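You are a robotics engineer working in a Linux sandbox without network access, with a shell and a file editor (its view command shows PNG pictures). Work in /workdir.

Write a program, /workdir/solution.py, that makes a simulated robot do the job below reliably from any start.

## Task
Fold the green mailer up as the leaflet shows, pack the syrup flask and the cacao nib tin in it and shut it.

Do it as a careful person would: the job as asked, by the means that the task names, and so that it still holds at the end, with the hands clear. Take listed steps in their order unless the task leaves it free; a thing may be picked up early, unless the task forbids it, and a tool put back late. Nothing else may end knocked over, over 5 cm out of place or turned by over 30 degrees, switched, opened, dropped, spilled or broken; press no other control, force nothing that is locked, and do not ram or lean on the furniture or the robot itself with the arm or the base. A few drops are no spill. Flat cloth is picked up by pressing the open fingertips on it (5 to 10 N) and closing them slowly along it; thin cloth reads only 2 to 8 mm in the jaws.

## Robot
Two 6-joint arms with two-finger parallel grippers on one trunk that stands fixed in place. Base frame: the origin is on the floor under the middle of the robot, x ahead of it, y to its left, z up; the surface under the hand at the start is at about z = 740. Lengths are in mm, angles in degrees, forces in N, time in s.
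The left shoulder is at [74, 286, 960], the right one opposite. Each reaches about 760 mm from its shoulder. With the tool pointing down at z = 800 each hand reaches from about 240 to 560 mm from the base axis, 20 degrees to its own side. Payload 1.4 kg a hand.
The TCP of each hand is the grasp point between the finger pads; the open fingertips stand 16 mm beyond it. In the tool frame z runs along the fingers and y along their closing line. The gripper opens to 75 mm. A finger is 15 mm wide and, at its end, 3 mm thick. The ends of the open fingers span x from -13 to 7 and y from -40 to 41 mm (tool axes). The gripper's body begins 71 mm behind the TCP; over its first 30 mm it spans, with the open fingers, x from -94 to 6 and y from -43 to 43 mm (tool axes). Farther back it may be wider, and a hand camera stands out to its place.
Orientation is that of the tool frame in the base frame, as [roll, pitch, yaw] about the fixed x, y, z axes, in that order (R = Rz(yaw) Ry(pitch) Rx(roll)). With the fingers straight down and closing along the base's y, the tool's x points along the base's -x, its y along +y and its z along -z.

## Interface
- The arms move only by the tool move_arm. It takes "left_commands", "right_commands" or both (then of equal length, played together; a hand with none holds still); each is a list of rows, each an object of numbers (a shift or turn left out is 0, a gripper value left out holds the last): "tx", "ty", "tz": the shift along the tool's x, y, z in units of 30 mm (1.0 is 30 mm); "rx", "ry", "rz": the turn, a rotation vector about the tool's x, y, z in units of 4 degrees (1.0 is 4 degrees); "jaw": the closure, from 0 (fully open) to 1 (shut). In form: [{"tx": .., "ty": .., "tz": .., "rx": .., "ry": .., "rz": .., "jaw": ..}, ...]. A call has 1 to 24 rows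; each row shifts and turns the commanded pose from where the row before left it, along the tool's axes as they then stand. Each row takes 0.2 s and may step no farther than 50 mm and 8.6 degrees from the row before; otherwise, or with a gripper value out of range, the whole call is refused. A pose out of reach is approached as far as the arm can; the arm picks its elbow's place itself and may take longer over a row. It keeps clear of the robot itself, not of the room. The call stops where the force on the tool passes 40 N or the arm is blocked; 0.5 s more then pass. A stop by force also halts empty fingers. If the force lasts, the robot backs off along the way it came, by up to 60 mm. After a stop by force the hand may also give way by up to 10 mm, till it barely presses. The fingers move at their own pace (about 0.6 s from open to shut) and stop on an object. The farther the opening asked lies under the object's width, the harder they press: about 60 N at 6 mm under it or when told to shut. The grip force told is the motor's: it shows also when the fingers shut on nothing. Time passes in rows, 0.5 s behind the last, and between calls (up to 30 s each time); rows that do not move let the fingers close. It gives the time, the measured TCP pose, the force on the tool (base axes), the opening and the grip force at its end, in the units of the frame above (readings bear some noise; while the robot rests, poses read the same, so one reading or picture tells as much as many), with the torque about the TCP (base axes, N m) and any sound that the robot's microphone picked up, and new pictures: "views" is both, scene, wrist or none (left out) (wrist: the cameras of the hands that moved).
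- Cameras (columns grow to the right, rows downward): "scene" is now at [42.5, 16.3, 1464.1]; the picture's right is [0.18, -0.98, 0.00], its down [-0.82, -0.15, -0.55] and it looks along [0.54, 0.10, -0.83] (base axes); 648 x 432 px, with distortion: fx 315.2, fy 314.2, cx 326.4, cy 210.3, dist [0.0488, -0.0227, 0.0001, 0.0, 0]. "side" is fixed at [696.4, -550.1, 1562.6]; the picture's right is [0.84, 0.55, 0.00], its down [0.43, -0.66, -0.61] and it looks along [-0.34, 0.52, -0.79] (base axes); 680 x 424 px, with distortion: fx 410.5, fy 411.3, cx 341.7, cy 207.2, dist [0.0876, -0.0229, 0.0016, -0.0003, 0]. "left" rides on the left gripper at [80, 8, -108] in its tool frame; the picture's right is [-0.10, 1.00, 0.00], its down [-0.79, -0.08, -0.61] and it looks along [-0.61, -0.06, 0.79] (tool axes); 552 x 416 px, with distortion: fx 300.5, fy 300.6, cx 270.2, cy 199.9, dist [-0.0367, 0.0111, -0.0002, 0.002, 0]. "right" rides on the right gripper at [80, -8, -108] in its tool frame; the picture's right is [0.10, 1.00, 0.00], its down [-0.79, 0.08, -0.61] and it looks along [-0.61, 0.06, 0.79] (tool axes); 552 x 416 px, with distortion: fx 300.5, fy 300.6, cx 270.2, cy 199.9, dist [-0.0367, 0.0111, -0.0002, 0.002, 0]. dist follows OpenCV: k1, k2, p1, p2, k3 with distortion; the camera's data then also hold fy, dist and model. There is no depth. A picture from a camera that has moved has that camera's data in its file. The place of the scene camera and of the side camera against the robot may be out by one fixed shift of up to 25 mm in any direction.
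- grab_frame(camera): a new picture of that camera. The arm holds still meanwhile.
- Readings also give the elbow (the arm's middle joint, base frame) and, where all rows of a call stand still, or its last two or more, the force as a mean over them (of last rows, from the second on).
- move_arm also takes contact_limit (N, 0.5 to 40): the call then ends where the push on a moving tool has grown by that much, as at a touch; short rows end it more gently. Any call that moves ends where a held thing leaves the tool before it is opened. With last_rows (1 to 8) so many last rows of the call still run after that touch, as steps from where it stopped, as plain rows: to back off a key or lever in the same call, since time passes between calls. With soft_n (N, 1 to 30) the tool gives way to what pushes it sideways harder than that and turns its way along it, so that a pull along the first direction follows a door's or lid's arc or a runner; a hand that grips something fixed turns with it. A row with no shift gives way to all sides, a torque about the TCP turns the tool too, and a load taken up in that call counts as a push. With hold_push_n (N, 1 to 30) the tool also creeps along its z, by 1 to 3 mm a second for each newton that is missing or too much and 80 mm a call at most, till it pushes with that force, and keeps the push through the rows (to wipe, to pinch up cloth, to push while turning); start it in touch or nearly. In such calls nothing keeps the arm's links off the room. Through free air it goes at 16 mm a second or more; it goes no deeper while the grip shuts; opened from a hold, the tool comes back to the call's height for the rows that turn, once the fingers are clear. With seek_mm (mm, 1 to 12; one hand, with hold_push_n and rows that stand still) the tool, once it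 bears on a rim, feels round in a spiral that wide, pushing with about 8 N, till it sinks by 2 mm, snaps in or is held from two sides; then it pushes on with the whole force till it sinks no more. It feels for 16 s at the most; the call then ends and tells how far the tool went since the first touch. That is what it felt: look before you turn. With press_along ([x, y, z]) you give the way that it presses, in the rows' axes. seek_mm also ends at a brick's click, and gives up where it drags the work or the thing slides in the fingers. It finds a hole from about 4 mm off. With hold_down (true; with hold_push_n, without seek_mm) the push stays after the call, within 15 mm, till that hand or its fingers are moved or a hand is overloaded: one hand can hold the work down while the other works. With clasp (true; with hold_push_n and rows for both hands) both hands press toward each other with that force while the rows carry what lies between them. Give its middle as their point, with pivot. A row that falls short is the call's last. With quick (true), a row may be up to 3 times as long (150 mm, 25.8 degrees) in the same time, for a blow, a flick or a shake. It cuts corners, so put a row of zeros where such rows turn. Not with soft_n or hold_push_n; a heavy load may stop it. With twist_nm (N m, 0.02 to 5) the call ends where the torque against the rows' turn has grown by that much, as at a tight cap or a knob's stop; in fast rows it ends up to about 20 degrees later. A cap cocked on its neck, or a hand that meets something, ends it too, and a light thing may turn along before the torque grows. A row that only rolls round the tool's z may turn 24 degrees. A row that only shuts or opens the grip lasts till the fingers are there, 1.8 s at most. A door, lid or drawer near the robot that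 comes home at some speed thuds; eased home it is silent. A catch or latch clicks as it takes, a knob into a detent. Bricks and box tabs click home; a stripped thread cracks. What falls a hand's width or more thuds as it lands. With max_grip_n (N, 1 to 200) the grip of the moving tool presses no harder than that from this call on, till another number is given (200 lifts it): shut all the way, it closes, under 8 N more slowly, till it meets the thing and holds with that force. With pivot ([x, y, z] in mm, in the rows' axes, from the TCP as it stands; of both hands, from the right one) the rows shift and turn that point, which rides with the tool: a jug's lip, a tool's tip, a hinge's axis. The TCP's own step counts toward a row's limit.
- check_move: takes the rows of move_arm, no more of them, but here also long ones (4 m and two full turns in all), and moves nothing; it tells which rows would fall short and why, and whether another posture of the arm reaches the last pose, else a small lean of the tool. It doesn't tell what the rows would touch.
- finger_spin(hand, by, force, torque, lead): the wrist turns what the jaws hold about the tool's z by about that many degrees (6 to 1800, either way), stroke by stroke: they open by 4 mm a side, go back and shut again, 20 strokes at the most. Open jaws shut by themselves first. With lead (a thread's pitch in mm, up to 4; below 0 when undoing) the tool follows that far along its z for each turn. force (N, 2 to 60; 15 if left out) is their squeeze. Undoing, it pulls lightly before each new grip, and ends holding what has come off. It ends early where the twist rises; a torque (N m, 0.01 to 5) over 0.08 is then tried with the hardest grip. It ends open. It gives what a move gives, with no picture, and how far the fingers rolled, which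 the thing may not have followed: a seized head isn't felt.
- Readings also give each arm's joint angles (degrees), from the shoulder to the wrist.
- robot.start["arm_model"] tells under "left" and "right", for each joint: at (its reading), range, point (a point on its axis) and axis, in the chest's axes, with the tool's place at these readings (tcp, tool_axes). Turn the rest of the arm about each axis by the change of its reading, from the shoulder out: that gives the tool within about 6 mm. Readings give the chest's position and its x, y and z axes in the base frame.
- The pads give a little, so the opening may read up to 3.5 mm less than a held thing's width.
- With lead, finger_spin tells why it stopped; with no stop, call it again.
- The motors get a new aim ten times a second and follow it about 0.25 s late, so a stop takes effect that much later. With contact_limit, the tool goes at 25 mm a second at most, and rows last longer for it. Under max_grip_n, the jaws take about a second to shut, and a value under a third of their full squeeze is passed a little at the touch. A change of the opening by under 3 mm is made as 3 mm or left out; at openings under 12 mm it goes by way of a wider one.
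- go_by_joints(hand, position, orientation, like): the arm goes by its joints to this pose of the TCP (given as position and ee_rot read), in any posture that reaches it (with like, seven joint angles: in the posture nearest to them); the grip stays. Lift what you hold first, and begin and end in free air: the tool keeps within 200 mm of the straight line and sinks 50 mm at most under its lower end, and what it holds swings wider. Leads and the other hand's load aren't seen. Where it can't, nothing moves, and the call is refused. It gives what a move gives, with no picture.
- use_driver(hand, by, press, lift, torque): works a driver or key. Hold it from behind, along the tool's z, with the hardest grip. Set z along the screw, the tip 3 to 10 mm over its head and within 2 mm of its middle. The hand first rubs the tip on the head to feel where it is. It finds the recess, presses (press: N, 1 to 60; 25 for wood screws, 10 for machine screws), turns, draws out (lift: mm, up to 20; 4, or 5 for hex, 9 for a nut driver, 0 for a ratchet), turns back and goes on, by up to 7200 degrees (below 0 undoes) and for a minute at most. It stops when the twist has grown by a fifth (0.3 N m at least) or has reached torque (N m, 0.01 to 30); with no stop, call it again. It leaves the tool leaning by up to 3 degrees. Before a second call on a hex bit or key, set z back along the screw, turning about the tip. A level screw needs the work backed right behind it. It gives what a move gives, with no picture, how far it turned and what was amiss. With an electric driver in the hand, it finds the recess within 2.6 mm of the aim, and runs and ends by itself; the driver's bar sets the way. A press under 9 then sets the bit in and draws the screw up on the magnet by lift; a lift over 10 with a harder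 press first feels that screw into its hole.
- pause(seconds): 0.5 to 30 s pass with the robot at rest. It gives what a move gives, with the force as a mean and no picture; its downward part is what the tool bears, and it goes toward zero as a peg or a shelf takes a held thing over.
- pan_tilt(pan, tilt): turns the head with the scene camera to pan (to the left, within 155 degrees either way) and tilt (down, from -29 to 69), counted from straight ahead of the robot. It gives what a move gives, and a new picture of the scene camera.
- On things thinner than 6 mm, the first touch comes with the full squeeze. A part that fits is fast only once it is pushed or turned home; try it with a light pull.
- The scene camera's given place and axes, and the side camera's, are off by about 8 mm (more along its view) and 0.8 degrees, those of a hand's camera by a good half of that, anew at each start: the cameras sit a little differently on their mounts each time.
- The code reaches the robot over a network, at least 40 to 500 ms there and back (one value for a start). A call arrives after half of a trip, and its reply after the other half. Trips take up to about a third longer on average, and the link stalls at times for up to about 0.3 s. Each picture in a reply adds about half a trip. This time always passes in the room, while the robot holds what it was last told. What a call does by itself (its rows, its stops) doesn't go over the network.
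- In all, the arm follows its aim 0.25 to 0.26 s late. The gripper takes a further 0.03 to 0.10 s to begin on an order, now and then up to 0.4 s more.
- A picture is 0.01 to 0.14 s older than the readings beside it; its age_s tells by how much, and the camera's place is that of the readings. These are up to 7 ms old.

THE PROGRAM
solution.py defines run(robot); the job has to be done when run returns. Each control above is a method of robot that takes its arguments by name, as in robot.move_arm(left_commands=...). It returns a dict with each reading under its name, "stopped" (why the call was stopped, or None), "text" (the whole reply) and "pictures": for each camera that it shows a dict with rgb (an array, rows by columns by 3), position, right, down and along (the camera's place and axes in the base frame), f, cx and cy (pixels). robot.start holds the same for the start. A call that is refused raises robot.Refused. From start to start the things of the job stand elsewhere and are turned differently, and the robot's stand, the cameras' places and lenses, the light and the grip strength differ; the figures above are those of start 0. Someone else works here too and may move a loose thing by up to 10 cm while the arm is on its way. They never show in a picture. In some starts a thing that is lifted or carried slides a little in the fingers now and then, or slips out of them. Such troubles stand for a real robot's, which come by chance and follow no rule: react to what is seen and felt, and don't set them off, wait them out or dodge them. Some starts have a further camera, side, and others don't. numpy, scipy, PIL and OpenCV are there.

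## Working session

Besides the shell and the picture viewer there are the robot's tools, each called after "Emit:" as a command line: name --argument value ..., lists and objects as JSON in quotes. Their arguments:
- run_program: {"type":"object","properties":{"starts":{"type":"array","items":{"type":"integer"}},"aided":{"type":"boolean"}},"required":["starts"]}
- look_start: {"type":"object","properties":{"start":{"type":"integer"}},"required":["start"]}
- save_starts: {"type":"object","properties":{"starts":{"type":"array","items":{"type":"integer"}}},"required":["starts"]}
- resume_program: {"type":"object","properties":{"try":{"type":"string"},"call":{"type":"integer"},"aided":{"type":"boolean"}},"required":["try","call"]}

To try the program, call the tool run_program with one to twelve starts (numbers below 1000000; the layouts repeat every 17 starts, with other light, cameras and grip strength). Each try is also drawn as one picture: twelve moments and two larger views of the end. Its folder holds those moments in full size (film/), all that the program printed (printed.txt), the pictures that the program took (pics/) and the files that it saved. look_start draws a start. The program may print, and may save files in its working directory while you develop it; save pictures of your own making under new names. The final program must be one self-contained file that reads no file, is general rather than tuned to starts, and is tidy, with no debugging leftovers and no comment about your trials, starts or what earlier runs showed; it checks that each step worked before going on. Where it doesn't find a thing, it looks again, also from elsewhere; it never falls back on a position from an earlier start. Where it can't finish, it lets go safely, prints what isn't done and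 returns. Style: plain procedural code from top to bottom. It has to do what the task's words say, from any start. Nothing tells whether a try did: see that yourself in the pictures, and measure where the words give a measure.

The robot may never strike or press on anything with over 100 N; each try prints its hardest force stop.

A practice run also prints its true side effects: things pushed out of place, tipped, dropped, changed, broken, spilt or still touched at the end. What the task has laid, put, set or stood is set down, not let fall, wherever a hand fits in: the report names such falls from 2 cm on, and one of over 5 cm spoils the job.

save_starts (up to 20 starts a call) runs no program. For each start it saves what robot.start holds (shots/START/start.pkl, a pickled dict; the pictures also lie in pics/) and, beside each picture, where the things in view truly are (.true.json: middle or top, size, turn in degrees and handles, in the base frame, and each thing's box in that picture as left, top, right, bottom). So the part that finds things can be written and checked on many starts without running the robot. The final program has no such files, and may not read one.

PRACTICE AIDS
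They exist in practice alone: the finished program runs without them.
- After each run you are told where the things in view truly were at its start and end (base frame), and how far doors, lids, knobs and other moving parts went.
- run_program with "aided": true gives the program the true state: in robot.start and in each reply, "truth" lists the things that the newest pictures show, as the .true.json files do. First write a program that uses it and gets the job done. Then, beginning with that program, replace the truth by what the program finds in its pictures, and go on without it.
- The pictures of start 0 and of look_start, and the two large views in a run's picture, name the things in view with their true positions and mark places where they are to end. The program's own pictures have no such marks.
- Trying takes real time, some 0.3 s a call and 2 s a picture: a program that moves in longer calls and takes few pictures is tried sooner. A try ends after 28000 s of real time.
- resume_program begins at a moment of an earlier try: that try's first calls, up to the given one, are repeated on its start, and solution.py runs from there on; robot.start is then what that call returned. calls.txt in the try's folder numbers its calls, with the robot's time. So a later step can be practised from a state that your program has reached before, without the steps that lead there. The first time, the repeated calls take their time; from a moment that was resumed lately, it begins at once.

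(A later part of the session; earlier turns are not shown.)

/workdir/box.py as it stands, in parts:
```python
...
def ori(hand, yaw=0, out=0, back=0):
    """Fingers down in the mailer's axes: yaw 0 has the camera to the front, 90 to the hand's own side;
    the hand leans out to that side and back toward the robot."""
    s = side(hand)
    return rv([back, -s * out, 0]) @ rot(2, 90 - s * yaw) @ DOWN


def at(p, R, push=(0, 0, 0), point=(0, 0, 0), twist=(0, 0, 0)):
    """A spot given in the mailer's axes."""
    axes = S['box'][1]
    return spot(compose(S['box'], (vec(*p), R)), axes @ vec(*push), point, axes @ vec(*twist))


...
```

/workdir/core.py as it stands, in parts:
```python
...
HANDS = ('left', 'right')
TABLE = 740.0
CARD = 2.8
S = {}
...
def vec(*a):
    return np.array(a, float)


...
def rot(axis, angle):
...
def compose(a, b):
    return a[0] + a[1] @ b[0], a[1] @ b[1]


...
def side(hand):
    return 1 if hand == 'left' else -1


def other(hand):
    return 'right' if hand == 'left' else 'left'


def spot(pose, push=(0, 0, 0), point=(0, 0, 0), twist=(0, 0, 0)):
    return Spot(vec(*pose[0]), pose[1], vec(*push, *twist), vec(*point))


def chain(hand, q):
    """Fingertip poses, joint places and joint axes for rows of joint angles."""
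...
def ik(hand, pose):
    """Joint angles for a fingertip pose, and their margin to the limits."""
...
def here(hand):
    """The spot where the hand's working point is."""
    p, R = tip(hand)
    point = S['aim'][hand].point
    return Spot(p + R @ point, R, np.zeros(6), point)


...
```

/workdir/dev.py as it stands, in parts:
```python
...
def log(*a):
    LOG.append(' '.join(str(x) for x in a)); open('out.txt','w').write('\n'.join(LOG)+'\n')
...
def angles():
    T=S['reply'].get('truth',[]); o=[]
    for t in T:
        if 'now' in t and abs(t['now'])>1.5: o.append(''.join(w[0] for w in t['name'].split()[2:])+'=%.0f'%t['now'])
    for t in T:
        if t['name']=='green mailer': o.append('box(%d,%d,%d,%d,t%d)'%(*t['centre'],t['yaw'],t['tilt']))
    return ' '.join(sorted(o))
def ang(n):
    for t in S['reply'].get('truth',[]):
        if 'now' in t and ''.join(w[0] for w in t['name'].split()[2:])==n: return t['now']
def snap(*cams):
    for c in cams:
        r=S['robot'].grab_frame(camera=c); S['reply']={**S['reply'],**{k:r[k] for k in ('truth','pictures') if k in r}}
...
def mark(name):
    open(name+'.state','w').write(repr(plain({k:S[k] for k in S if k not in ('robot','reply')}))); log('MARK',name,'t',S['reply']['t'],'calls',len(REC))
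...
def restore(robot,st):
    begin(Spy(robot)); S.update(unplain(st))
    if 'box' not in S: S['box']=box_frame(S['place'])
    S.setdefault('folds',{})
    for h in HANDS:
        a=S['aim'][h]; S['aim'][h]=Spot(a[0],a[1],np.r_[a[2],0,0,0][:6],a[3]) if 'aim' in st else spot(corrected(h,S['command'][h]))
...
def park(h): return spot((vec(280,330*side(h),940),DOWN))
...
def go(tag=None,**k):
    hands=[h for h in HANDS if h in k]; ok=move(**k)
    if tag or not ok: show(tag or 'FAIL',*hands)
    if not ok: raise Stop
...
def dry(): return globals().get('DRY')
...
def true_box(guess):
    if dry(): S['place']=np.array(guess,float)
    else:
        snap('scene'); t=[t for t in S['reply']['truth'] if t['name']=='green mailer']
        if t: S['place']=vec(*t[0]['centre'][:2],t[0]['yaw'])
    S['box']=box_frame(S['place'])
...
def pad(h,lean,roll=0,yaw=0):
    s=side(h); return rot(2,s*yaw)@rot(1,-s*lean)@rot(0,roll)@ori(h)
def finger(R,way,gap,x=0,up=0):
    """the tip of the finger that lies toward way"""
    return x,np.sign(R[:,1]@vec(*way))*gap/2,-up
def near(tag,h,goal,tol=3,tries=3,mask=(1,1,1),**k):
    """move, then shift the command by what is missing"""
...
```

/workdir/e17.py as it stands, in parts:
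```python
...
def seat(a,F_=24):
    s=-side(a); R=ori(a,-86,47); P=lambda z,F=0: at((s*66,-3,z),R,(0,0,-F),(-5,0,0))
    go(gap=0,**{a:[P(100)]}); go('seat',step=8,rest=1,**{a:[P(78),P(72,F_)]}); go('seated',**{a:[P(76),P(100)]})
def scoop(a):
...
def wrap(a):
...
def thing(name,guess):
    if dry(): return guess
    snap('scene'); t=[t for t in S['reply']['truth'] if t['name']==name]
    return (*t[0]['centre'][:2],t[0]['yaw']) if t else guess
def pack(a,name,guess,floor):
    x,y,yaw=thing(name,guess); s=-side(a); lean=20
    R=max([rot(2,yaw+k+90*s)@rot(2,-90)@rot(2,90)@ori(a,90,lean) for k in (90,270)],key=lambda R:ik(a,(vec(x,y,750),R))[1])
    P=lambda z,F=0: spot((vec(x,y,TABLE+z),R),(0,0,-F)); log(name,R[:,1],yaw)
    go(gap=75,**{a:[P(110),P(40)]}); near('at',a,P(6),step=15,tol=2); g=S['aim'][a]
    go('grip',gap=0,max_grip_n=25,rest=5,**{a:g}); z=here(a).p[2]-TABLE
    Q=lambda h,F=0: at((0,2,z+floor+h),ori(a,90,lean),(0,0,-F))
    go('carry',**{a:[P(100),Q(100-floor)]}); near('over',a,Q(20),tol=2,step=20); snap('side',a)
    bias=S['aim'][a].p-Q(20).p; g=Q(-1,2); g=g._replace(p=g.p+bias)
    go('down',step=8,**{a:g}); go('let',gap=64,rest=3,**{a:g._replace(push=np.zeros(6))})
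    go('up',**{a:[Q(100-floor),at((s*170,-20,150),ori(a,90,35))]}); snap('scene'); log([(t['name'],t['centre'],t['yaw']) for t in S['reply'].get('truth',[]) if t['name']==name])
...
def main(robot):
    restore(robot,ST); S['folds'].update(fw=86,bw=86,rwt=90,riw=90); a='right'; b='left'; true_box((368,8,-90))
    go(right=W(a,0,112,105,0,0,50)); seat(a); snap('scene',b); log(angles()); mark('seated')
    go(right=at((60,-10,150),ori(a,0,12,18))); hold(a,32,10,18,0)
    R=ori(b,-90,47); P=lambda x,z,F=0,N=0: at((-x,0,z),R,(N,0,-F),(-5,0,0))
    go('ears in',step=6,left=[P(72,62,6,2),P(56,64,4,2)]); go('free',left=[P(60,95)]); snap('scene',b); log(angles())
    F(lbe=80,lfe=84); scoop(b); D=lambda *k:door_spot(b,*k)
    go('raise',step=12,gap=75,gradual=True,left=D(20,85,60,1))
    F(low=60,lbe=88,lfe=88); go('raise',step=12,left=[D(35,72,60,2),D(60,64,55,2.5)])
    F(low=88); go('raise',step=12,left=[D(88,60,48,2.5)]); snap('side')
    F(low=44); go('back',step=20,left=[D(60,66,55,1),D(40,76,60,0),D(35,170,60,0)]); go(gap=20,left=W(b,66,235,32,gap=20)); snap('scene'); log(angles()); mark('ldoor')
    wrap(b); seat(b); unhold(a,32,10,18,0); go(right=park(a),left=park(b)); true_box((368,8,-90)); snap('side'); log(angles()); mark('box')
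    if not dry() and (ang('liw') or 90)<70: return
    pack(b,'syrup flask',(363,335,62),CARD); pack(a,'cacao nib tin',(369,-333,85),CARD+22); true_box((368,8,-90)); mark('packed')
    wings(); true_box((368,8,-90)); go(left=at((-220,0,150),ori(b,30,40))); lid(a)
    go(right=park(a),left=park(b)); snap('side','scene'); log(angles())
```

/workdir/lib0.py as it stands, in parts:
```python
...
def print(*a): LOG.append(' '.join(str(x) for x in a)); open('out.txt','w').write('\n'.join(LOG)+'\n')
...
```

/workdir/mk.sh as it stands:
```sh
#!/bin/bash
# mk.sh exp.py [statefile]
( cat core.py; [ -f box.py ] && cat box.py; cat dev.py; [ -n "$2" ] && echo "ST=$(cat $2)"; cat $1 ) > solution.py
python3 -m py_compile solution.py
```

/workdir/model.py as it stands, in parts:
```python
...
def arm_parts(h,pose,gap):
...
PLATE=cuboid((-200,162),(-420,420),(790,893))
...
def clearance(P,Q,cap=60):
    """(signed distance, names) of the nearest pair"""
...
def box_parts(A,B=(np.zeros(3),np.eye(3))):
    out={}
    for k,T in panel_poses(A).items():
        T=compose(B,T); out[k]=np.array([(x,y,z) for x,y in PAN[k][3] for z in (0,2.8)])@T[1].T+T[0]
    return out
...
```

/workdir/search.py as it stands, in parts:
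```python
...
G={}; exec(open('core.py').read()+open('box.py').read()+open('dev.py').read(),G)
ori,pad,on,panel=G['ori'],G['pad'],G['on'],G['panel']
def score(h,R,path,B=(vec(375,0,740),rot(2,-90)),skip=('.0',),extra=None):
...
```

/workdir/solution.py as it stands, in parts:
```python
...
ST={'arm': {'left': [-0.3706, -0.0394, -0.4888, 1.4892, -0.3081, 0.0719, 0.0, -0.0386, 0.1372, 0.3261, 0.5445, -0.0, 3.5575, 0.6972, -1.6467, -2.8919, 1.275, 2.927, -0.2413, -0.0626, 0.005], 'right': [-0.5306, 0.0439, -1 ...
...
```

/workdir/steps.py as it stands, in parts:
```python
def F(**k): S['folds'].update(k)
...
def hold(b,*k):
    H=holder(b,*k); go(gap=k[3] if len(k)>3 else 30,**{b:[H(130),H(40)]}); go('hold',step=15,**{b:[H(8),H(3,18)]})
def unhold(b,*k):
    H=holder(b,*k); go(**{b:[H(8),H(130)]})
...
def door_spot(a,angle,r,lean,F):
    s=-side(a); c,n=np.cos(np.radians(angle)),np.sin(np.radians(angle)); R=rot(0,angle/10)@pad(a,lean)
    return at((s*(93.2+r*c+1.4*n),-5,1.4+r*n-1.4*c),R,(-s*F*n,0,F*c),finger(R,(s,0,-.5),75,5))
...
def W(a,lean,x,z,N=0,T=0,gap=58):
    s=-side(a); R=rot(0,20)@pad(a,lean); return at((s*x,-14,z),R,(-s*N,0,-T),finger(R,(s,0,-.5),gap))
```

```bash
cd /workdir; python3 - <<'E'
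import re
s=open('e17.py').read()
s=s.replace("go(right=W(a,0,112,105,0,0,50)); seat(a)","go(right=[W(a,0,104,105,0,0,50),at((150,-10,125),ori(a,-30,35))]); seat(a)")
s=s.replace("go(right=at((60,-10,150),ori(a,0,12,18))); hold(a,32,10,18,0)","go(right=[at((130,-10,125),ori(a,-40,40)),at((70,-10,150),ori(a,0,12,18))]); hold(a,25,12,18,0)")
s=s.replace("unhold(a,32,10,18,0)","unhold(a,25,12,18,0)")
open('e17.py','w').write(s)
E
cat steps.py e17.py > x.py; ./mk.sh x.py runs/037_start1/w7.state; python3 dry.py 2>&1 | cut -c1-200 | head -120
```

```text
1 t3 r 11 | plate 38.5 cam  r 0 | boxl 6.4 f+1.1 lfe 10
2 t6 r 9 | ik 9 r [ 15  23 130   6  44 109] 8 | boxl 6.4 f+1.1 lfe 0
3 t9 r 14 | ik 9 r [ 15  26 131   2  44 109] 1 | boxl 6.4 f+1.1 lfe 1 | boxr 0.3 f-1.1 rwt 13
    ^ seat
4 t11 r 6 | ik 9 r [ 15  33 136   8  61 109] 0 | boxl 6.4 f+1.1 lfe 0 | boxr 1.1 f-1.1 rwt 0
    ^ seated
    
    MARK seated t 11.2 calls 4
5 t15 r 15 | boxl 6.4 f+1.1 lfe 0
6 t17 r 5 | boxl 6.4 f+1.1 lfe 0 | boxr 7.9 f-1.4 l 4
7 t20 r 11 | plate 8.5 cam  r 10 | boxl 6.4 f+1.1 lfe 0 | boxr -2.5 body rwt 10
    ^ hold
8 t22 l 7 | ik 8 l [ 14  32 129   3  47 110] 6 | boxl 6.4 f+1.1 lfe 0 | boxr -2.5 body rwt 0
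    ^ ears in
9 t23 l 2 | ik 8 l [ 14  29 129   7  46 109] 0 | boxr -2.5 body rwt 0
    ^ free
    
10 t27 l 14 | boxr -2.5 body rwt 13
11 t28 l 4 | boxr -2.5 body rwt 0
    ^ down
12 t31 l 9 | boxr -2.5 body rwt 0
    ^ lift
13 t33 l 8 | boxr -2.5 body rwt 1
    ^ off
14 t36 l 10 | boxl 6.1 f+1.1 liw 9 | boxr -2.5 body rwt 1
    ^ scoop
15 t38 l 5 | table 2.4 f+1.1 l 0 | boxl -0.4 f+1.1 liw 0 | boxr -2.5 body rwt 0
    ^ raise
16 t40 l 6 | boxl 5.5 f-1.3 llw 5 | boxr -2.5 body rwt 5
    ^ raise
17 t41 l 3 | boxl -2.9 body llw 2 | boxr -2.5 body rwt 2
    ^ raise
18 t44 l 10 | boxr -2.5 body rwt 9
    ^ back
19 t46 l 3 | boxr -2.5 body rwt 0
    
    MARK ldoor t 45.6 calls 19
20 t48 l 10 | boxl 7.9 f-1.1 liw 9 | boxr -2.5 body rwt 9
    ^ w1
21 t50 l 3 | boxl 14.1 f+1.4 llw 2 | boxr -2.5 body rwt 2
    w2 t 49.8 l [-99.2 -13.8  53.8] bias [0. 0. 0.] F [-2.5 -0.   1.5] o58 | 
22 t52 l 8 | hands 1.8 j5 j5 7 | cmd 14.9 f-1.4 j5 7 | plate 38.5 cam  l 5 | boxl 3.6 f+1.1 low 7 | boxr -2.5 body rwt 7
    ^ w4
23 t55 l 8 | hands -5.1 j5 j5 3 | cmd 23.9 body j5 1 | plate 38.6 cam  l 3 | boxl 1.4 f+1.1 low 7 | boxr -2.5 body rwt 7
    ^ w6
24 t56 l 5 | hands 7.1 j5 j5 0 | boxl -5.9 f-1.1 liw 4 | boxr -2.5 body rwt 4
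    ^ w8
25 t58 l 2 | hands 7.1 j5 j5 0 | boxl 14.1 f-1.2 liw 0 | boxr -2.5 body rwt 0
    ^ open
26 t59 l 3 | hands 15.3 j5 j5 0 | boxl 14.4 f-1.1 liw 0 | boxr -2.5 body rwt 0
    
27 t63 l 15 | hands 36.5 body j5 0 | boxl -3.5 body tf 2 | boxr -2.5 body rwt 0
28 t66 l 13 | boxl 0.3 f+1.1 lwt 12 | boxr -2.5 body rwt 0
    ^ seat
29 t68 l 5 | boxl 1.3 f+1.1 lwt 0 | boxr -2.5 body rwt 0
    ^ seated
30 t70 r 8 | plate 30.4 cam  r 1 | boxr 0.0 body rwt 1
31 t74 lr 14
    
    MARK box t 74.0 calls 31
    syrup flask [-0.9  0.5  0. ] 62
32 t77 l 13
33 t79 l 3
    at t 78.8 l [-327.   -5.    6.] bias [0. 0. 0.] F [0. 0. 0.] o75 | 
34 t81 l 6
    ^ grip
35 t86 l 24 | boxl -3.7 body tf 19
36 t87 l 1
    ^ carry
37 t89 l 4 | boxl -16.2 j5 tf 3
    over t 89.0 l [-0.   2.  28.8] bias [0. 0. 0.] F [0. 0. 0.] o0 | 
38 t90 l 3 | boxl -17.7 j5 tf 2
    ^ down
39 t92 l 4 | boxl -17.7 j5 tf 0
    ^ let
40 t95 l 9 | boxl -15.4 j5 tf 0
    ^ up
    []
    cacao nib tin [ 1.  -0.1  0. ] 85
41 t99 r 17
42 t100 r 3
    at t 100.2 r [341.   1.   6.] bias [0. 0. 0.] F [0. 0. 0.] o75 | 
43 t102 r 6
    ^ grip
44 t108 r 24 | ik -56 r [ 16  23 104  68  92 173] 11 | boxr 2.8 body tf 23
45 t110 r 5 | boxr 4.6 body tf 0
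    ^ carry
46 t111 r 3 | boxr -11.0 j5 tf 2
    over t 111.0 r [ 0.   2.  50.8] bias [0. 0. 0.] F [0. 0. 0.] o0 | 
47 t112 r 3 | boxr -14.6 j5 tf 2
    ^ down
48 t114 r 4 | boxr -14.6 j5 tf 0
    ^ let
49 t117 r 9 | boxr -8.0 j5 tf 0
    ^ up
    []
    MARK packed t 116.6 calls 49
50 t118 lr 3
51 t120 lr 4
    ^ wing
52 t121 lr 3 | boxl -1.4 f+1.1 llw 0 | boxr -1.4 f+1.1 rlw 0
    ^ pinch
53 t125 lr 16 | hands -35.0 j5 j5 15 | cmd -38.9 j5 j5 15 | boxl -1.4 f+1.1 llw 15 | boxr -1.4 f+1.1 rlw 15
    ^ turn
    
54 t127 lr 8 | hands 34.4 j5 j5 1 | cmd 29.6 j5 j5 1 | boxl -1.4 f-1.1 llw 7 | boxr -1.4 f+1.1 rlw 7
    ^ back
55 t129 lr 2 | boxl 13.6 f-1.1 llw 0 | boxr 13.6 f+1.1 rlw 0
    ^ open
56 t130 lr 2
    
    MARK wings1 t 129.8 calls 56
57 t132 lr 8
58 t134 lr 3 | boxl 12.6 f-1.1 llw 2 | boxr 12.6 f+1.1 rlw 2
    ^ in
59 t136 lr 6 | boxl 7.2 f-1.1 llw 5 | boxr 7.2 f+1.1 rlw 5
    ^ push
60 t138 lr 10 | boxl 0.0 f+1.1 llw 9 | boxr 0.0 f-1.1 rlw 9
    ^ squeeze
    
```

View /workdir/start0/pics/000_side.png

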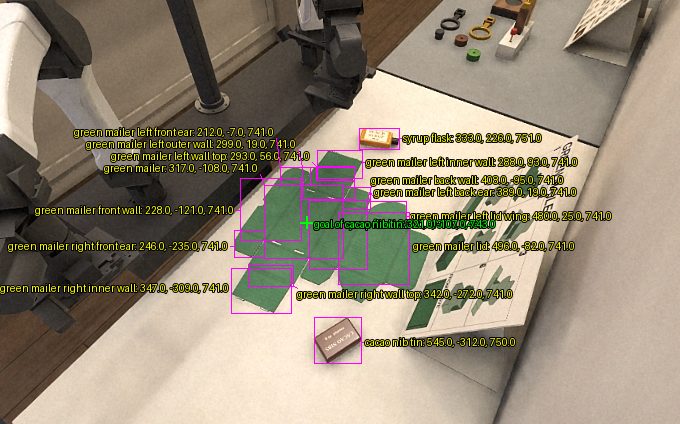

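```bash
cd /workdir; cat > t.py <<'E'
from search import *
B=(vec(370,0,740),rot(2,-90))
box=dict(fw=85,bw=85,row=90,low=90,rwt=90,lwt=90,riw=90,liw=90,rfe=90,rbe=90,lfe=90,lbe=90)
print('pack')
for h in ('left','right'):
  s=-side(h); out=[]
  for lean,back,x,y in itertools.product((10,20,30,40),(0,5,8,12),(0,10),(0,4,8)):
    R=ori(h,90,lean,back)
    path=[((s*x,y,z),box,g) for z,g in ((11,60),(35,60),(95,52))]
    out.append((score(h,R,path,B),(lean,back,x,y)))
  for o in sorted(out,key=lambda o:-o[0][0])[:6]: print(o)
  break
print('tuck stage 1')
h='right'; s=1
for yaw,lean in itertools.product((90,-90),(20,35,50,65)):
    o=[]
    for l,t in ((0,0),(0,35),(3,70),(5,100)):
        f=dict(box,l=l,tf=t,rlw=93,llw=93); p,R=compose(panel('tf',f),(vec(s*50,235.3+32,1.4),rot(0,-90)@ori(h,yaw,lean)))
        pose=compose(B,(p,R)); q,m=ik(h,pose); P={n:v for n,v in arm_parts(h,pose,3).items() if not n.startswith('f+') and not n.startswith('f-') and n!='upper'}
        o.append((round(m),tuple(np.int32(q[3:]).tolist()),clearance(P,{'':PLATE},60)[0],clearance(P,box_parts(f,B),30)[0]))
    print(yaw,lean,o)
print('tuck stage 2')
for lean in (10,25,40):
    o=[]
    for l,t,beta in ((0,50,0),(0,110,-15),(15,112,-15),(35,112,0),(65,110,25),(95,85,30)):
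        f=dict(box,l=l,tf=t,rlw=93,llw=93); R=ori(h,90,lean,beta); gap=56
        p=on('tf',f,(s*20,235.3+42,0))-R@vec(*G['finger'](R,(0,-1,0),gap))
        pose=compose(B,(p,R)); q,m=ik(h,pose); P={n:v for n,v in arm_parts(h,pose,gap).items() if not n.endswith('.0') and n!='upper'}
        o.append((round(m),tuple(np.int32(q[3:]).tolist()),clearance(P,{'':PLATE},60)[0]))
    print(lean,o)
E
python3 t.py 2>&1 | sed 's/np.float64//g'
```

```text
pack
((3.3, 'box', 0, ('j5', 'tf')), (10, 5, 0, 4))
((3.1, 'box', 0, ('f-1.3', 'fw')), (10, 8, 0, 8))
((3.1, 'box', 0, ('f-1.3', 'fw')), (10, 8, 10, 8))
((2.7, 'box', 0, ('f-1.4', 'fw')), (20, 8, 0, 8))
((2.7, 'box', 0, ('f-1.4', 'fw')), (20, 8, 10, 8))
((2.5, 'box', 0, ('j5', 'tf')), (10, 5, 10, 4))
tuck stage 1
90 20 [(2, (86, 70, -58), 60, 30), (59, (29, 92, -56), 60, 30), (30, (-38, 119, -70), 60, 30), (-33, (-121, 124, -100), -35.1, 30)]
90 35 [(19, (69, 56, -60), 60, 30), (57, (17, 75, -60), 60, 30), (22, (-49, 97, -74), 60, 30), (-37, (-124, 101, -97), -32.6, 30)]
90 50 [(33, (54, 42, -60), 60, 30), (52, (5, 56, -63), 60, 30), (18, (-57, 72, -77), 60, 30), (-37, (-124, 75, -96), -17.7, 30)]
90 65 [(26, (36, 27, -57), 60, 30), (36, (-7, 37, -63), 60, 30), (20, (-65, 47, -78), 60, 30), (-31, (-118, 49, -95), 11.6, 30)]
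-90 20 [(7, (74, 69, 111), 60, 30), (5, (22, 84, 113), 60, 30), (15, (-47, 103, 103), 60, 30), (-41, (-129, 107, 83), -21.2, 30)]
-90 35 [(9, (61, 55, 108), 60, 30), (9, (11, 66, 108), 60, 30), (19, (-55, 78, 99), 60, 30), (-36, (-123, 81, 85), 5.3, 30)]
-90 50 [(10, (48, 40, 108), 60, 30), (11, (0, 48, 106), 60, 30), (20, (-60, 56, 97), 60, 30), (-26, (-114, 57, 86), 44.5, 30)]
-90 65 [(5, (30, 25, 112), 60, 30), (10, (-13, 31, 107), 60, 30), (20, (-63, 36, 97), 60, 30), (-15, (-103, 37, 86), 60, 30)]
tuck stage 2
10 [(-11, (99, 82, -52), 60), (-17, (104, 73, -55), 60), (-8, (95, 73, -54), 60), (28, (60, 82, -47), 60), (62, (21, 103, -39), 60), (52, (4, 109, -37), 57.4)]
25 [(17, (71, 69, -54), 60), (2, (85, 60, -59), 60), (13, (75, 60, -57), 60), (43, (44, 70, -49), 60), (47, (3, 91, -42), 60), (38, (-16, 97, -40), 55.0)]
40 [(33, (54, 55, -56), 60), (19, (68, 47, -62), 60), (27, (60, 47, -60), 60), (55, (29, 56, -51), 60), (35, (-16, 78, -42), 60), (26, (-40, 84, -41), 50.8)]
```

```bash
cd /workdir; python3 - <<'E'
s=open('e17.py').read()
a=s.index('def pack('); 
s=s[:a]+'''def swing(h,goal,n=6):
    a,b=[ik(h,(g.p-g.R@g.point,g.R))[0] for g in (S['aim'][h],goal)]
    return [spot((p,R)) for p,R in zip(*chain(h,np.linspace(a,b,n+1)[1:-1])[:2])]+[goal]
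def pack(a,name,guess,floor):
    x,y,yaw=thing(name,guess); s=-side(a); lean=15
    q=lambda R:ik(a,(vec(x,y,750),R))
    R=min([rot(2,yaw+k)@ori(a,90,lean) for k in (0,180)],key=lambda R:abs(q(R)[0][5]+50)+1000*(q(R)[1]<8))
    P=lambda z,F=0: spot((vec(x,y,TABLE+z),R),(0,0,-F)); log(name,R[:,1],yaw)
    go(gap=75,**{a:swing(a,P(110))+[P(40)]}); near('at',a,P(8),step=15,tol=2); g=S['aim'][a]
    go('grip',gap=0,max_grip_n=25,rest=5,**{a:g}); z=here(a).p[2]-TABLE
    Q=lambda h,F=0,x=0: at((s*x,6-h*.14,z+floor+h+3),ori(a,90,lean,8),(0,0,-F))
    go(**{a:P(110)}); go('carry',**{a:swing(a,Q(110-floor,0,100))+[Q(100-floor)]}); near('over',a,Q(15),tol=2,step=20); snap('side',a)
    bias=S['aim'][a].p-Q(15).p; g=Q(-1,2); g=g._replace(p=g.p+bias)
    go('down',step=8,**{a:g}); go('let',gap=60,rest=3,**{a:g._replace(push=np.zeros(6))})
    go('up',**{a:[Q(100-floor),Q(130-floor,0,170)]}); snap('scene'); log([(t['name'],t['centre'],t['yaw']) for t in S['reply'].get('truth',[]) if t['name']==name])
def both(f): return {h:f(h) for h in HANDS}
def wall_angle(): return (not dry() and ang('bw')) or 85
def wings():
    B=wall_angle()
    def P(h,w,L=36,lean=52):
        s=-side(h); n=('r' if s>0 else 'l')+'lw'; up=L-36
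        G=(vec(s*(82+L),125.6+58+up*.7,CARD/2),rot(0,-90)@ori(h,90,lean))
        p,R=compose(panel(n,{'bw':B,n:w}),G); return at(p,R)
    go(gap=50,**both(lambda h:swing(h,P(h,0,90)))); go('wing',step=20,**both(lambda h:P(h,0))); snap('side')
    go('pinch',gap=0,max_grip_n=200,rest=2,**both(lambda h:P(h,0)))
    F(rlw=78,llw=78); go('turn',step=15,**both(lambda h:[P(h,w) for w in (26,52,78)])); snap('side','scene'); log(angles())
    F(rlw=38,llw=38); go('back',step=15,**both(lambda h:[P(h,w) for w in (58,38)]))
    go('open',gap=30,rest=1,**both(lambda h:P(h,38))); go(**both(lambda h:P(h,38,85))); snap('scene'); log(angles()); mark('wings1')
    def Q(h,x,gap,N=0,front=30):
        s=-side(h); R=rot(0,-90)@ori(h,90,65); p,R=compose(panel('l',{'bw':B}),(vec(s*x,125.6+62,front),R))
        return at(p,R,(-s*N,0,0),finger(R,(0,-1,0),gap))
    go(gap=46,**both(lambda h:Q(h,165,46,0,22))); go('in',step=15,**both(lambda h:Q(h,122,46,0,24)))
    F(rlw=128,llw=128); go('push',step=12,**both(lambda h:[Q(h,85,46,4,36),Q(h,52,46,4,36)])); snap('side','scene'); log(angles())
    F(rlw=172,llw=172); go('squeeze',step=4,gap=0,gradual=True,rest=2,**both(lambda h:Q(h,48,6,0,5))); snap('side','scene'); log(angles())
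    F(rlw=93,llw=93); go('open',step=8,gap=54,gradual=True,**both(lambda h:Q(h,62,54,0,40))); go(**both(lambda h:Q(h,150,54,0,40))); snap('scene'); log(angles()); mark('wings2')
def lid(a):
    b=other(a); s=-side(a); B=wall_angle()
    def P(l,t,out=0,D=0,M=0):
        f=dict(bw=B,l=l,tf=t); F(**f); G=(vec(s*(48+out),235.3+34+out*.8,CARD/2),rot(0,-90)@ori(a,90,50))
        p,R=compose(panel('tf',f),G); return at(p,R,-D*panel('l',f)[1][:,1],twist=(M,0,0))
    go(gap=50,**{a:swing(a,P(0,0,70))}); go('tuck',step=20,**{a:P(0,0)}); go('pinch',gap=0,rest=2,**{a:P(0,0)}); snap('side')
    go('fold',step=15,**{a:[P(2,25,0,4,300),P(4,55,0,4,340),P(4,80,0,4,340)]}); snap('side','scene'); log(angles())
    go('back',step=15,**{a:[P(2,60,0,3,150),P(0,40)]}); go('open',gap=40,rest=1,**{a:P(0,40)}); go(**{a:P(0,40,50)}); snap('scene'); log(angles()); mark('tuck1')
    def T(l,t,beta,gap,push=(0,0,0),off=0):
        f=dict(bw=B,l=l,tf=t); F(**f); R=ori(a,90,40,beta)
        return at(on('tf',f,(s*20,235.3+44,-off)),R,push,finger(R,(0,-1,0),gap,5))
    go(gap=64,**{a:[T(0,40,10,64,off=40)._replace(p=T(0,40,10,64).p+[0,-s*30,55]),T(0,40,5,64,off=12)]})
    near('down',a,[T(0,45,5,64,(0,-.5,-1)),T(4,75,0,64,(0,-.5,-7)),T(8,108,-10,64,(0,1,-8))],step=10,tol=3); snap('side','scene'); log(angles()); mark('tuck2')
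    go('wedge',step=8,gap=50,gradual=True,**{a:T(15,112,-14,50,(0,1,-7))}); snap('side','scene'); log(angles())
    go('lower',step=12,**{a:[T(35,112,-5,50,(0,1,-6)),T(55,112,12,50,(0,1,-6))]}); snap('side','scene'); log(angles()); mark('above')
    near('in',a,T(72,110,25,50,(0,1,-6)),step=8,tol=3); snap('side','scene'); log(angles()); mark('in')
    def L(l,gap,D=5):
        f=dict(bw=B,l=l,tf=95); F(**f); R=ori(a,90,40,15)
        return at(on('l',f,(s*20,235.3-40,0)),R,(0,0,-D),finger(R,(0,1,0),gap,5))
    go('let',step=6,gap=75,gradual=True,**{a:L(76,75)}); snap('side','scene'); log(angles())
    go('press',step=8,**{a:[L(88,75),L(97,75,16)]}); snap('side','scene'); log(angles())
    g=L(97,75,0); go('off',**{a:[g,g._replace(p=g.p+[0,0,70])]})
def main(robot):
    restore(robot,ST); S['folds'].update(fw=86,bw=86,rwt=90,riw=90); a='right'; b='left'; true_box((368,8,-90))
    go(right=[W(a,0,104,105,0,0,50),at((150,-10,125),ori(a,-30,35))]); seat(a); snap('scene',b); log(angles()); mark('seated')
    K=lambda z,T=0: at((90,-8,z),rot(0,16)@pad(a,0),(0,0,-T))
    go(gap=44,right=[at((150,-10,125),ori(a,-30,35)),K(110),K(36)]); go('pinch',gap=0,rest=3,right=K(36)); go('hold',right=K(36,14))
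    R=ori(b,-90,47); P=lambda x,z,F=0,N=0: at((-x,0,z),R,(N,0,-F),(-5,0,0))
    go('ears in',step=6,left=[P(72,62,6,2),P(56,64,4,2)]); go('free',left=[P(60,95)]); snap('scene',b); log(angles())
    F(lbe=80,lfe=84); scoop(b); D=lambda *k:door_spot(b,*k)
    go('raise',step=12,gap=75,gradual=True,left=D(20,85,60,1))
    F(low=60,lbe=88,lfe=88); go('raise',step=12,left=[D(35,72,60,2),D(60,64,60,2.5)])
    F(low=85); go('raise',step=12,left=[D(85,60,58,2.5)]); snap('side')
    F(low=44); go('back',step=20,left=[D(60,66,58,1),D(40,76,60,0),D(35,170,60,0)]); go(gap=20,left=W(b,66,235,32,gap=20)); snap('scene'); log(angles()); mark('ldoor')
    wrap(b); go(left=at((-150,-10,125),ori(b,-30,35))); seat(b); go(gap=44,rest=2,right=K(36)); go(right=[K(110),park(a)],left=[at((-150,-10,125),ori(b,-30,35)),park(b)]); true_box((368,8,-90)); snap('side'); log(angles()); mark('box')
    if not dry() and (ang('liw') or 90)<70: return
    pack(b,'syrup flask',(363,335,62),CARD); pack(a,'cacao nib tin',(369,-333,85),CARD+22); true_box((368,8,-90)); mark('packed')
    wings(); true_box((368,8,-90)); go(left=swing(b,park(b))); lid(a)
    go(right=park(a)); snap('side','scene'); log(angles())
'''
open('e17.py','w').write(s)
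E
cat steps.py e17.py > x.py; ./mk.sh x.py runs/037_start1/w7.state; python3 dry.py 2>&1 | grep -v '^ *$' | cut -c1-170 | awk '/\^/{printf " %s",$0; next}{printf "\n%s",$0}'
```

```text
1 t3 r 11 | plate 38.5 cam  r 0 | boxl 6.4 f+1.1 lfe 10
2 t6 r 9 | ik 9 r [ 15  23 130   6  44 109] 8 | boxl 6.4 f+1.1 lfe 0
3 t9 r 14 | ik 9 r [ 15  26 131   2  44 109] 1 | boxl 6.4 f+1.1 lfe 1 | boxr 0.3 f-1.1 rwt 13     ^ seat
4 t11 r 6 | ik 9 r [ 15  33 136   8  61 109] 0 | boxl 6.4 f+1.1 lfe 0 | boxr 1.1 f-1.1 rwt 0     ^ seated
    MARK seated t 11.2 calls 4
5 t16 r 20 | boxl 6.4 f+1.1 lfe 1 | boxr 0.1 j5 tf 19
6 t18 r 4 | boxl 6.4 f+1.1 lfe 0 | boxr -4.9 f+1.1 riw 0     ^ pinch
7 t19 r 2 | plate 26.4 cam  r 1 | boxl 6.4 f+1.1 lfe 0 | boxr -4.9 f+1.1 riw 0     ^ hold
8 t21 l 7 | ik 8 l [ 14  32 129   3  47 110] 6 | boxl 6.4 f+1.1 lfe 0 | boxr -4.9 f+1.1 riw 0     ^ ears in
9 t22 l 2 | ik 8 l [ 14  29 129   7  46 109] 0 | boxr -4.9 f+1.1 riw 0     ^ free
10 t26 l 14 | boxr -4.9 f+1.1 riw 13
11 t27 l 4 | boxr -4.9 f+1.1 riw 0     ^ down
12 t30 l 9 | boxr -4.9 f+1.1 riw 0     ^ lift
13 t32 l 8 | boxr -4.9 f+1.1 riw 1     ^ off
14 t35 l 10 | boxl 6.1 f+1.1 liw 9 | boxr -4.9 f+1.1 riw 1     ^ scoop
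15 t37 l 5 | table 2.4 f+1.1 l 0 | boxl -0.4 f+1.1 liw 0 | boxr -4.9 f+1.1 riw 0     ^ raise
16 t39 l 6 | boxl 7.1 f-1.3 llw 5 | boxr -4.9 f+1.1 riw 5     ^ raise
17 t40 l 3 | boxl 5.6 body llw 2 | boxr -4.9 f+1.1 riw 2     ^ raise
18 t43 l 9 | boxr -4.9 f+1.1 riw 8     ^ back
19 t44 l 3 | boxr -4.9 f+1.1 riw 0
    MARK ldoor t 44.4 calls 19
20 t47 l 10 | boxl 7.9 f-1.1 liw 9 | boxr -4.9 f+1.1 riw 9     ^ w1
21 t49 l 3 | boxl 14.1 f+1.4 llw 2 | boxr -4.9 f+1.1 riw 2
    w2 t 48.6 l [-99.2 -13.8  53.8] bias [0. 0. 0.] F [-2.5 -0.   1.5] o58 | 
22 t51 l 8 | hands 15.0 j5 j5 7 | cmd 22.4 j5 j5 7 | plate 38.5 cam  l 5 | boxl 3.6 f+1.1 low 7 | boxr -4.9 f+1.1 riw 7     ^ w4
23 t53 l 8 | hands 17.3 j5 j5 1 | cmd 19.2 j5 j5 3 | plate 38.6 cam  l 3 | boxl 1.4 f+1.1 low 7 | boxr -4.9 f+1.1 riw 7     ^ w6
24 t55 l 5 | hands 37.6 j5 j5 0 | boxl -5.9 f-1.1 liw 4 | boxr -4.9 f+1.1 riw 4     ^ w8
25 t56 l 2 | hands 37.6 j5 j5 0 | boxl 14.1 f-1.2 liw 0 | boxr -4.9 f+1.1 riw 0     ^ open
26 t58 l 3 | hands 33.9 j5 j5 0 | boxl 14.4 f-1.1 liw 0 | boxr -4.9 f+1.1 riw 0
27 t60 l 8 | boxl 6.0 f-1.3 tf 1 | boxr -4.9 f+1.1 riw 1
28 t63 l 9 | boxr -4.9 f+1.1 riw 0
29 t66 l 13 | boxl 0.3 f+1.1 lwt 12 | boxr -4.9 f+1.1 riw 0     ^ seat
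30 t68 l 5 | boxl 1.3 f+1.1 lwt 0 | boxr -4.9 f+1.1 riw 0     ^ seated
31 t70 r 4 | plate 39.3 cam  r 0 | boxr 0.1 j5 tf 0
32 t74 lr 18 | boxr 1.2 j5 tf 1
    MARK box t 74.0 calls 32
    syrup flask [-0.9  0.5  0. ] 62
33 t78 l 15
34 t79 l 3
    at t 79.2 l [-327.   -5.    8.] bias [0. 0. 0.] F [0. 0. 0.] o75 | 
35 t81 l 6     ^ grip
36 t83 l 3
37 t88 l 24
38 t90 l 3     ^ carry
39 t91 l 5 | boxl 11.2 j5 tf 4
    over t 91.4 l [-0.   3.9 28.8] bias [0. 0. 0.] F [0. 0. 0.] o0 | 
40 t93 l 3 | boxl 7.6 j5 tf 2     ^ down
41 t94 l 4 | boxl 0.6 f-1.3 fw 0     ^ let
42 t97 l 9 | boxl 14.8 f+1.4 l 0     ^ up
    []
    cacao nib tin [-1.   0.1  0. ] 85
43 t102 r 21
44 t103 r 3
    at t 103.4 r [341.   1.   8.] bias [0. 0. 0.] F [0. 0. 0.] o75 | 
45 t105 r 6     ^ grip
46 t107 r 3
47 t111 r 15 | hands 33.4 f-1.3 body 14 | cmd 17.7 f-1.3 body 14     ^ carry
48 t112 r 4 | hands 23.3 body j5 3 | cmd 14.4 body j5 3
    over t 112.2 r [ 0.   3.9 50.8] bias [0. 0. 0.] F [0. 0. 0.] o0 | 
49 t114 r 3 | hands 23.5 f+1.4 j5 1 | cmd 13.7 body j5 0 | boxr 10.4 j5 tf 2     ^ down
50 t115 r 4 | hands 23.9 f+1.4 j5 0 | cmd 14.0 f+1.4 j5 0 | boxr 9.5 f-1.4 l 0     ^ let
51 t118 r 9 | hands 23.5 body j5 0 | cmd 16.9 body j5 0 | boxr 14.8 f-1.4 l 0     ^ up
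    []
    MARK packed t 117.8 calls 51
52 t120 lr 7
53 t122 lr 4     ^ wing
54 t123 lr 3 | boxl -4.2 f-1.1 llw 0 | boxr -4.2 f+1.1 rlw 0     ^ pinch
55 t126 lr 12 | boxl -2.0 f-1.1 llw 11 | boxr -2.0 f+1.1 rlw 11     ^ turn
56 t128 lr 6 | boxl -3.6 f-1.1 llw 5 | boxr -3.6 f+1.1 rlw 5     ^ back
57 t129 lr 2 | boxl 11.4 f-1.1 llw 0 | boxr 11.4 f+1.1 rlw 0     ^ open
58 t131 lr 2
    MARK wings1 t 130.6 calls 58
59 t133 lr 6
60 t134 lr 3 | boxl 10.3 f-1.1 llw 2 | boxr 10.3 f+1.1 rlw 2     ^ in
61 t136 lr 7 | boxl 1.8 f-1.1 llw 6 | boxr 1.8 f+1.1 rlw 6     ^ push
62 t139 lr 10 | boxl -7.1 f-1.1 llw 9 | boxr -7.1 f+1.1 rlw 9     ^ squeeze
63 t141 lr 5 | boxl -9.3 f-1.1 llw 4 | boxr -9.3 f+1.1 rlw 4     ^ open
64 t142 lr 3
    MARK wings2 t 142.2 calls 64
65 t147 l 18
66 t149 r 7
67 t151 r 5     ^ tuck
68 t152 r 3 | boxr -1.4 f-1.1 tf 0     ^ pinch
69 t155 r 13 | ik 5 r [ 40  18 164 -82  79 -81] 12 | plate 36.6 j4  r 12 | boxr -1.4 f+1.1 tf 12     ^ fold
70 t158 r 7 | boxr -1.4 f-1.1 tf 6     ^ back
71 t159 r 2     ^ open
72 t160 r 2
    MARK tuck1 t 160.0 calls 72
73 t162 r 7 | boxr 14.3 f+1.1 tf 6
74 t165 r 10 | boxr 12.3 f+1.1 tf 9
    down t 165.0 r [ 17.4  17.  169.3] bias [0. 0. 0.] F [-0. -1.  8.] o64 | 
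    MARK tuck2 t 165.0 calls 74
75 t166 r 2 | boxr 9.7 f+1.1 tf 1     ^ wedge
76 t168 r 6 | boxr 4.6 f-1.1 l 5     ^ lower
    MARK above t 168.2 calls 76
77 t170 r 4 | boxr 1.4 f-1.1 l 3
    in t 169.8 r [ 15.8 -38.6  73.5] bias [0. 0. 0.] F [ 0. -1.  6.] o50 | 
    MARK in t 169.8 calls 77
78 t172 r 8 | boxr 11.8 f-1.1 l 7     ^ let
79 t175 r 10 | plate 0.1 f+1.3  r 9 | boxr 14.2 f-1.1 l 9     ^ press
80 t177 r 8 | plate 29.5 f+1.4  r 1 | boxr 14.2 f-1.1 l 1     ^ off
81 t181 r 14
```

```bash
cd /workdir; python3 - <<'E'
s=open('e17.py').read()
s=s.replace("rot(0,16)@pad(a,0)","rot(0,19)@pad(a,0)").replace("R=ori(a,90,40,15)","R=ori(a,90,40,6)").replace("L(97,75,16)","L(97,75,13)").replace("Q(130-floor,0,170)]","Q(130-floor,0,215)]")
open('e17.py','w').write(s)
E
cat steps.py e17.py > x.py; ./mk.sh x.py runs/037_start1/w7.state; python3 dry.py 2>&1 | grep -E 'plate|hands|ik ' | cut -c1-150 | tail -22; tail -5 runs/037_start1/calls.txt
```

```text
1 t3 r 11 | plate 38.5 cam  r 0 | boxl 6.4 f+1.1 lfe 10
2 t6 r 9 | ik 9 r [ 15  23 130   6  44 109] 8 | boxl 6.4 f+1.1 lfe 0
3 t9 r 14 | ik 9 r [ 15  26 131   2  44 109] 1 | boxl 6.4 f+1.1 lfe 1 | boxr 0.3 f-1.1 rwt 13
4 t11 r 6 | ik 9 r [ 15  33 136   8  61 109] 0 | boxl 6.4 f+1.1 lfe 0 | boxr 1.1 f-1.1 rwt 0
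7 t19 r 2 | plate 18.1 cam  r 1 | boxl 6.4 f+1.1 lfe 0 | boxr -4.9 f+1.1 riw 0
8 t21 l 7 | ik 8 l [ 14  32 129   3  47 110] 6 | boxl 6.4 f+1.1 lfe 0 | boxr -4.9 f+1.1 riw 0
9 t22 l 2 | ik 8 l [ 14  29 129   7  46 109] 0 | boxr -4.9 f+1.1 riw 0
22 t51 l 8 | hands 8.6 j5 j5 7 | cmd 26.0 j5 j5 7 | plate 38.5 cam  l 5 | boxl 3.6 f+1.1 low 7 | boxr -4.9 f+1.1 riw 7
23 t53 l 8 | hands 11.6 j5 j5 1 | cmd 24.7 j5 j5 3 | plate 38.6 cam  l 3 | boxl 1.4 f+1.1 low 7 | boxr -4.9 f+1.1 riw 7
24 t55 l 5 | hands 32.2 j5 j5 0 | boxl -5.9 f-1.1 liw 4 | boxr -4.9 f+1.1 riw 4
25 t56 l 2 | hands 32.2 j5 j5 0 | boxl 14.1 f-1.2 liw 0 | boxr -4.9 f+1.1 riw 0
26 t58 l 3 | hands 31.3 j5 j5 0 | boxl 14.4 f-1.1 liw 0 | boxr -4.9 f+1.1 riw 0
31 t70 r 4 | plate 32.7 cam  r 0 | boxr 9.9 f-1.4 rlw 0
69 t156 r 13 | ik 5 r [ 40  18 164 -82  79 -81] 12 | plate 36.6 j4  r 12 | boxr -1.4 f+1.1 tf 12
79 t175 r 7 | plate 29.4 f+1.4  r 6 | boxr 14.6 f-1.1 l 6
161 299.8 s grab_frame
162 300.2 s grab_frame
163 301.9 s move_arm
164 302.2 s grab_frame
165 302.6 s grab_frame
```

Emit:
resume_program --try "runs/037_start1" --call 165 --aided true

```text
start 1: the program ran to its end; ended at 384 s after 44 calls; force stops 0; side effects: none; picture: runs/038_start1/film.png
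truly, at the start (base frame, mm): green mailer middle [377.0, 31.0, 741.0], turned -87.0 degrees; syrup flask middle [363.0, 335.0, 751.0], turned 62.0 degrees; green mailer inside top [381.0, 31.0, 743.0], turned -87.0 degrees; cacao nib tin middle [369.0, -333.0, 750.0], turned 85.0 degrees; green mailer left outer wall middle [370.0, 159.0, 741.0], turned to -0.0 degrees (shut 90.0, open 0.0); green mailer left wall top middle [368.0, 197.0, 741.0], turned to 0.0 degrees (shut 90.0, open 0.0); green mailer right front ear middle [294.0, -89.0, 741.0], turned to -0.0 degrees (shut 90.0, open 0.0); green mailer left inner wall middle [366.0, 234.0, 741.0], turned to 0.0 degrees (shut 90.0, open 0.0); green mailer right outer wall middle [384.0, -97.0, 741.0], turned to -0.0 degrees (shut 90.0, open 0.0); green mailer right wall top middle [386.0, -134.0, 741.0], turned to 0.0 degrees (shut 90.0, open 0.0); green mailer left front ear middle [281.0, 141.0, 741.0], turned to -0.0 degrees (shut 90.0, open 0.0); green mailer right inner wall middle [388.0, -172.0, 741.0], turned to 0.0 degrees (shut 90.0, open 0.0); green mailer left back ear middle [460.0, 151.0, 741.0], turned to 0.0 degrees (shut 90.0, open 0.0); green mailer front wall middle [287.0, 26.0, 741.0], turned to 0.0 degrees (shut 90.0, open 0.0); green mailer right back ear middle [473.0, -79.0, 741.0], turned to 0.0 degrees (shut 90.0, open 0.0); green mailer back wall middle [468.0, 36.0, 741.0], turned to -0.0 degrees (shut 90.0, open 0.0)
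truly, at the end (base frame, mm): green mailer middle [367.0, -3.0, 741.0], turned -89.0 degrees; syrup flask middle [363.0, 335.0, 751.0], turned 62.0 degrees; green mailer inside top [371.0, -3.0, 743.0], turned -89.0 degrees; cacao nib tin middle [369.0, -333.0, 750.0], turned 85.0 degrees; green mailer left wall top middle [365.0, 133.0, 798.0], turned to 47.3 degrees (shut 90.0, open 0.0); green mailer left inner wall middle [366.0, 102.0, 815.0], turned to 59.3 degrees (shut 90.0, open 0.0); green mailer right wall top middle [369.0, -100.0, 813.0], turned to 52.4 degrees (shut 90.0, open 0.0); green mailer right lid wing middle [456.0, -110.0, 861.0], turned to 0.1 degrees (shut 90.0, open 0.0); green mailer right front ear middle [328.0, -95.0, 780.0], turned to 88.0 degrees (shut 90.0, open 0.0); green mailer left lid wing middle [453.0, 106.0, 861.0], turned to 0.9 degrees (shut 90.0, open 0.0); green mailer left outer wall middle [365.0, 112.0, 768.0], turned to 50.6 degrees (shut 90.0, open 0.0); green mailer left front ear middle [326.0, 89.0, 780.0], turned to 83.5 degrees (shut 90.0, open 0.0); green mailer right outer wall middle [369.0, -99.0, 776.0], turned to 85.2 degrees (shut 90.0, open 0.0); green mailer right inner wall middle [368.0, -66.0, 802.0], turned to 65.1 degrees (shut 90.0, open 0.0); green mailer right back ear middle [409.0, -93.0, 780.0], turned to 88.0 degrees (shut 90.0, open 0.0); green mailer left back ear middle [406.0, 92.0, 780.0], turned to 78.3 degrees (shut 90.0, open 0.0)
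truly, parts that move: green mailer left outer wall turns from 90 (shut) to 0 (open) degrees: -0 at the start, -0.1 to 90.6 on the way, 50.6 at the end; green mailer left wall top turns from 90 (shut) to 0 (open) degrees: 0 at the start, 0 to 91 on the way, 47.3 at the end; green mailer right front ear turns from 90 (shut) to 0 (open) degrees: -0 at the start, -0 to 157.8 on the way, 88 at the end; green mailer left inner wall turns from 90 (shut) to 0 (open) degrees: 0 at the start, 0 to 111.5 on the way, 59.3 at the end; green mailer right outer wall turns from 90 (shut) to 0 (open) degrees: -0 at the start, -0 to 122.7 on the way, 85.2 at the end; green mailer right wall top turns from 90 (shut) to 0 (open) degrees: 0 at the start, -1.3 to 97 on the way, 52.4 at the end; green mailer left front ear turns from 90 (shut) to 0 (open) degrees: -0 at the start, -0 to 158.2 on the way, 83.5 at the end; green mailer right inner wall turns from 90 (shut) to 0 (open) degrees: 0 at the start, -1.4 to 113.1 on the way, 65.1 at the end
```

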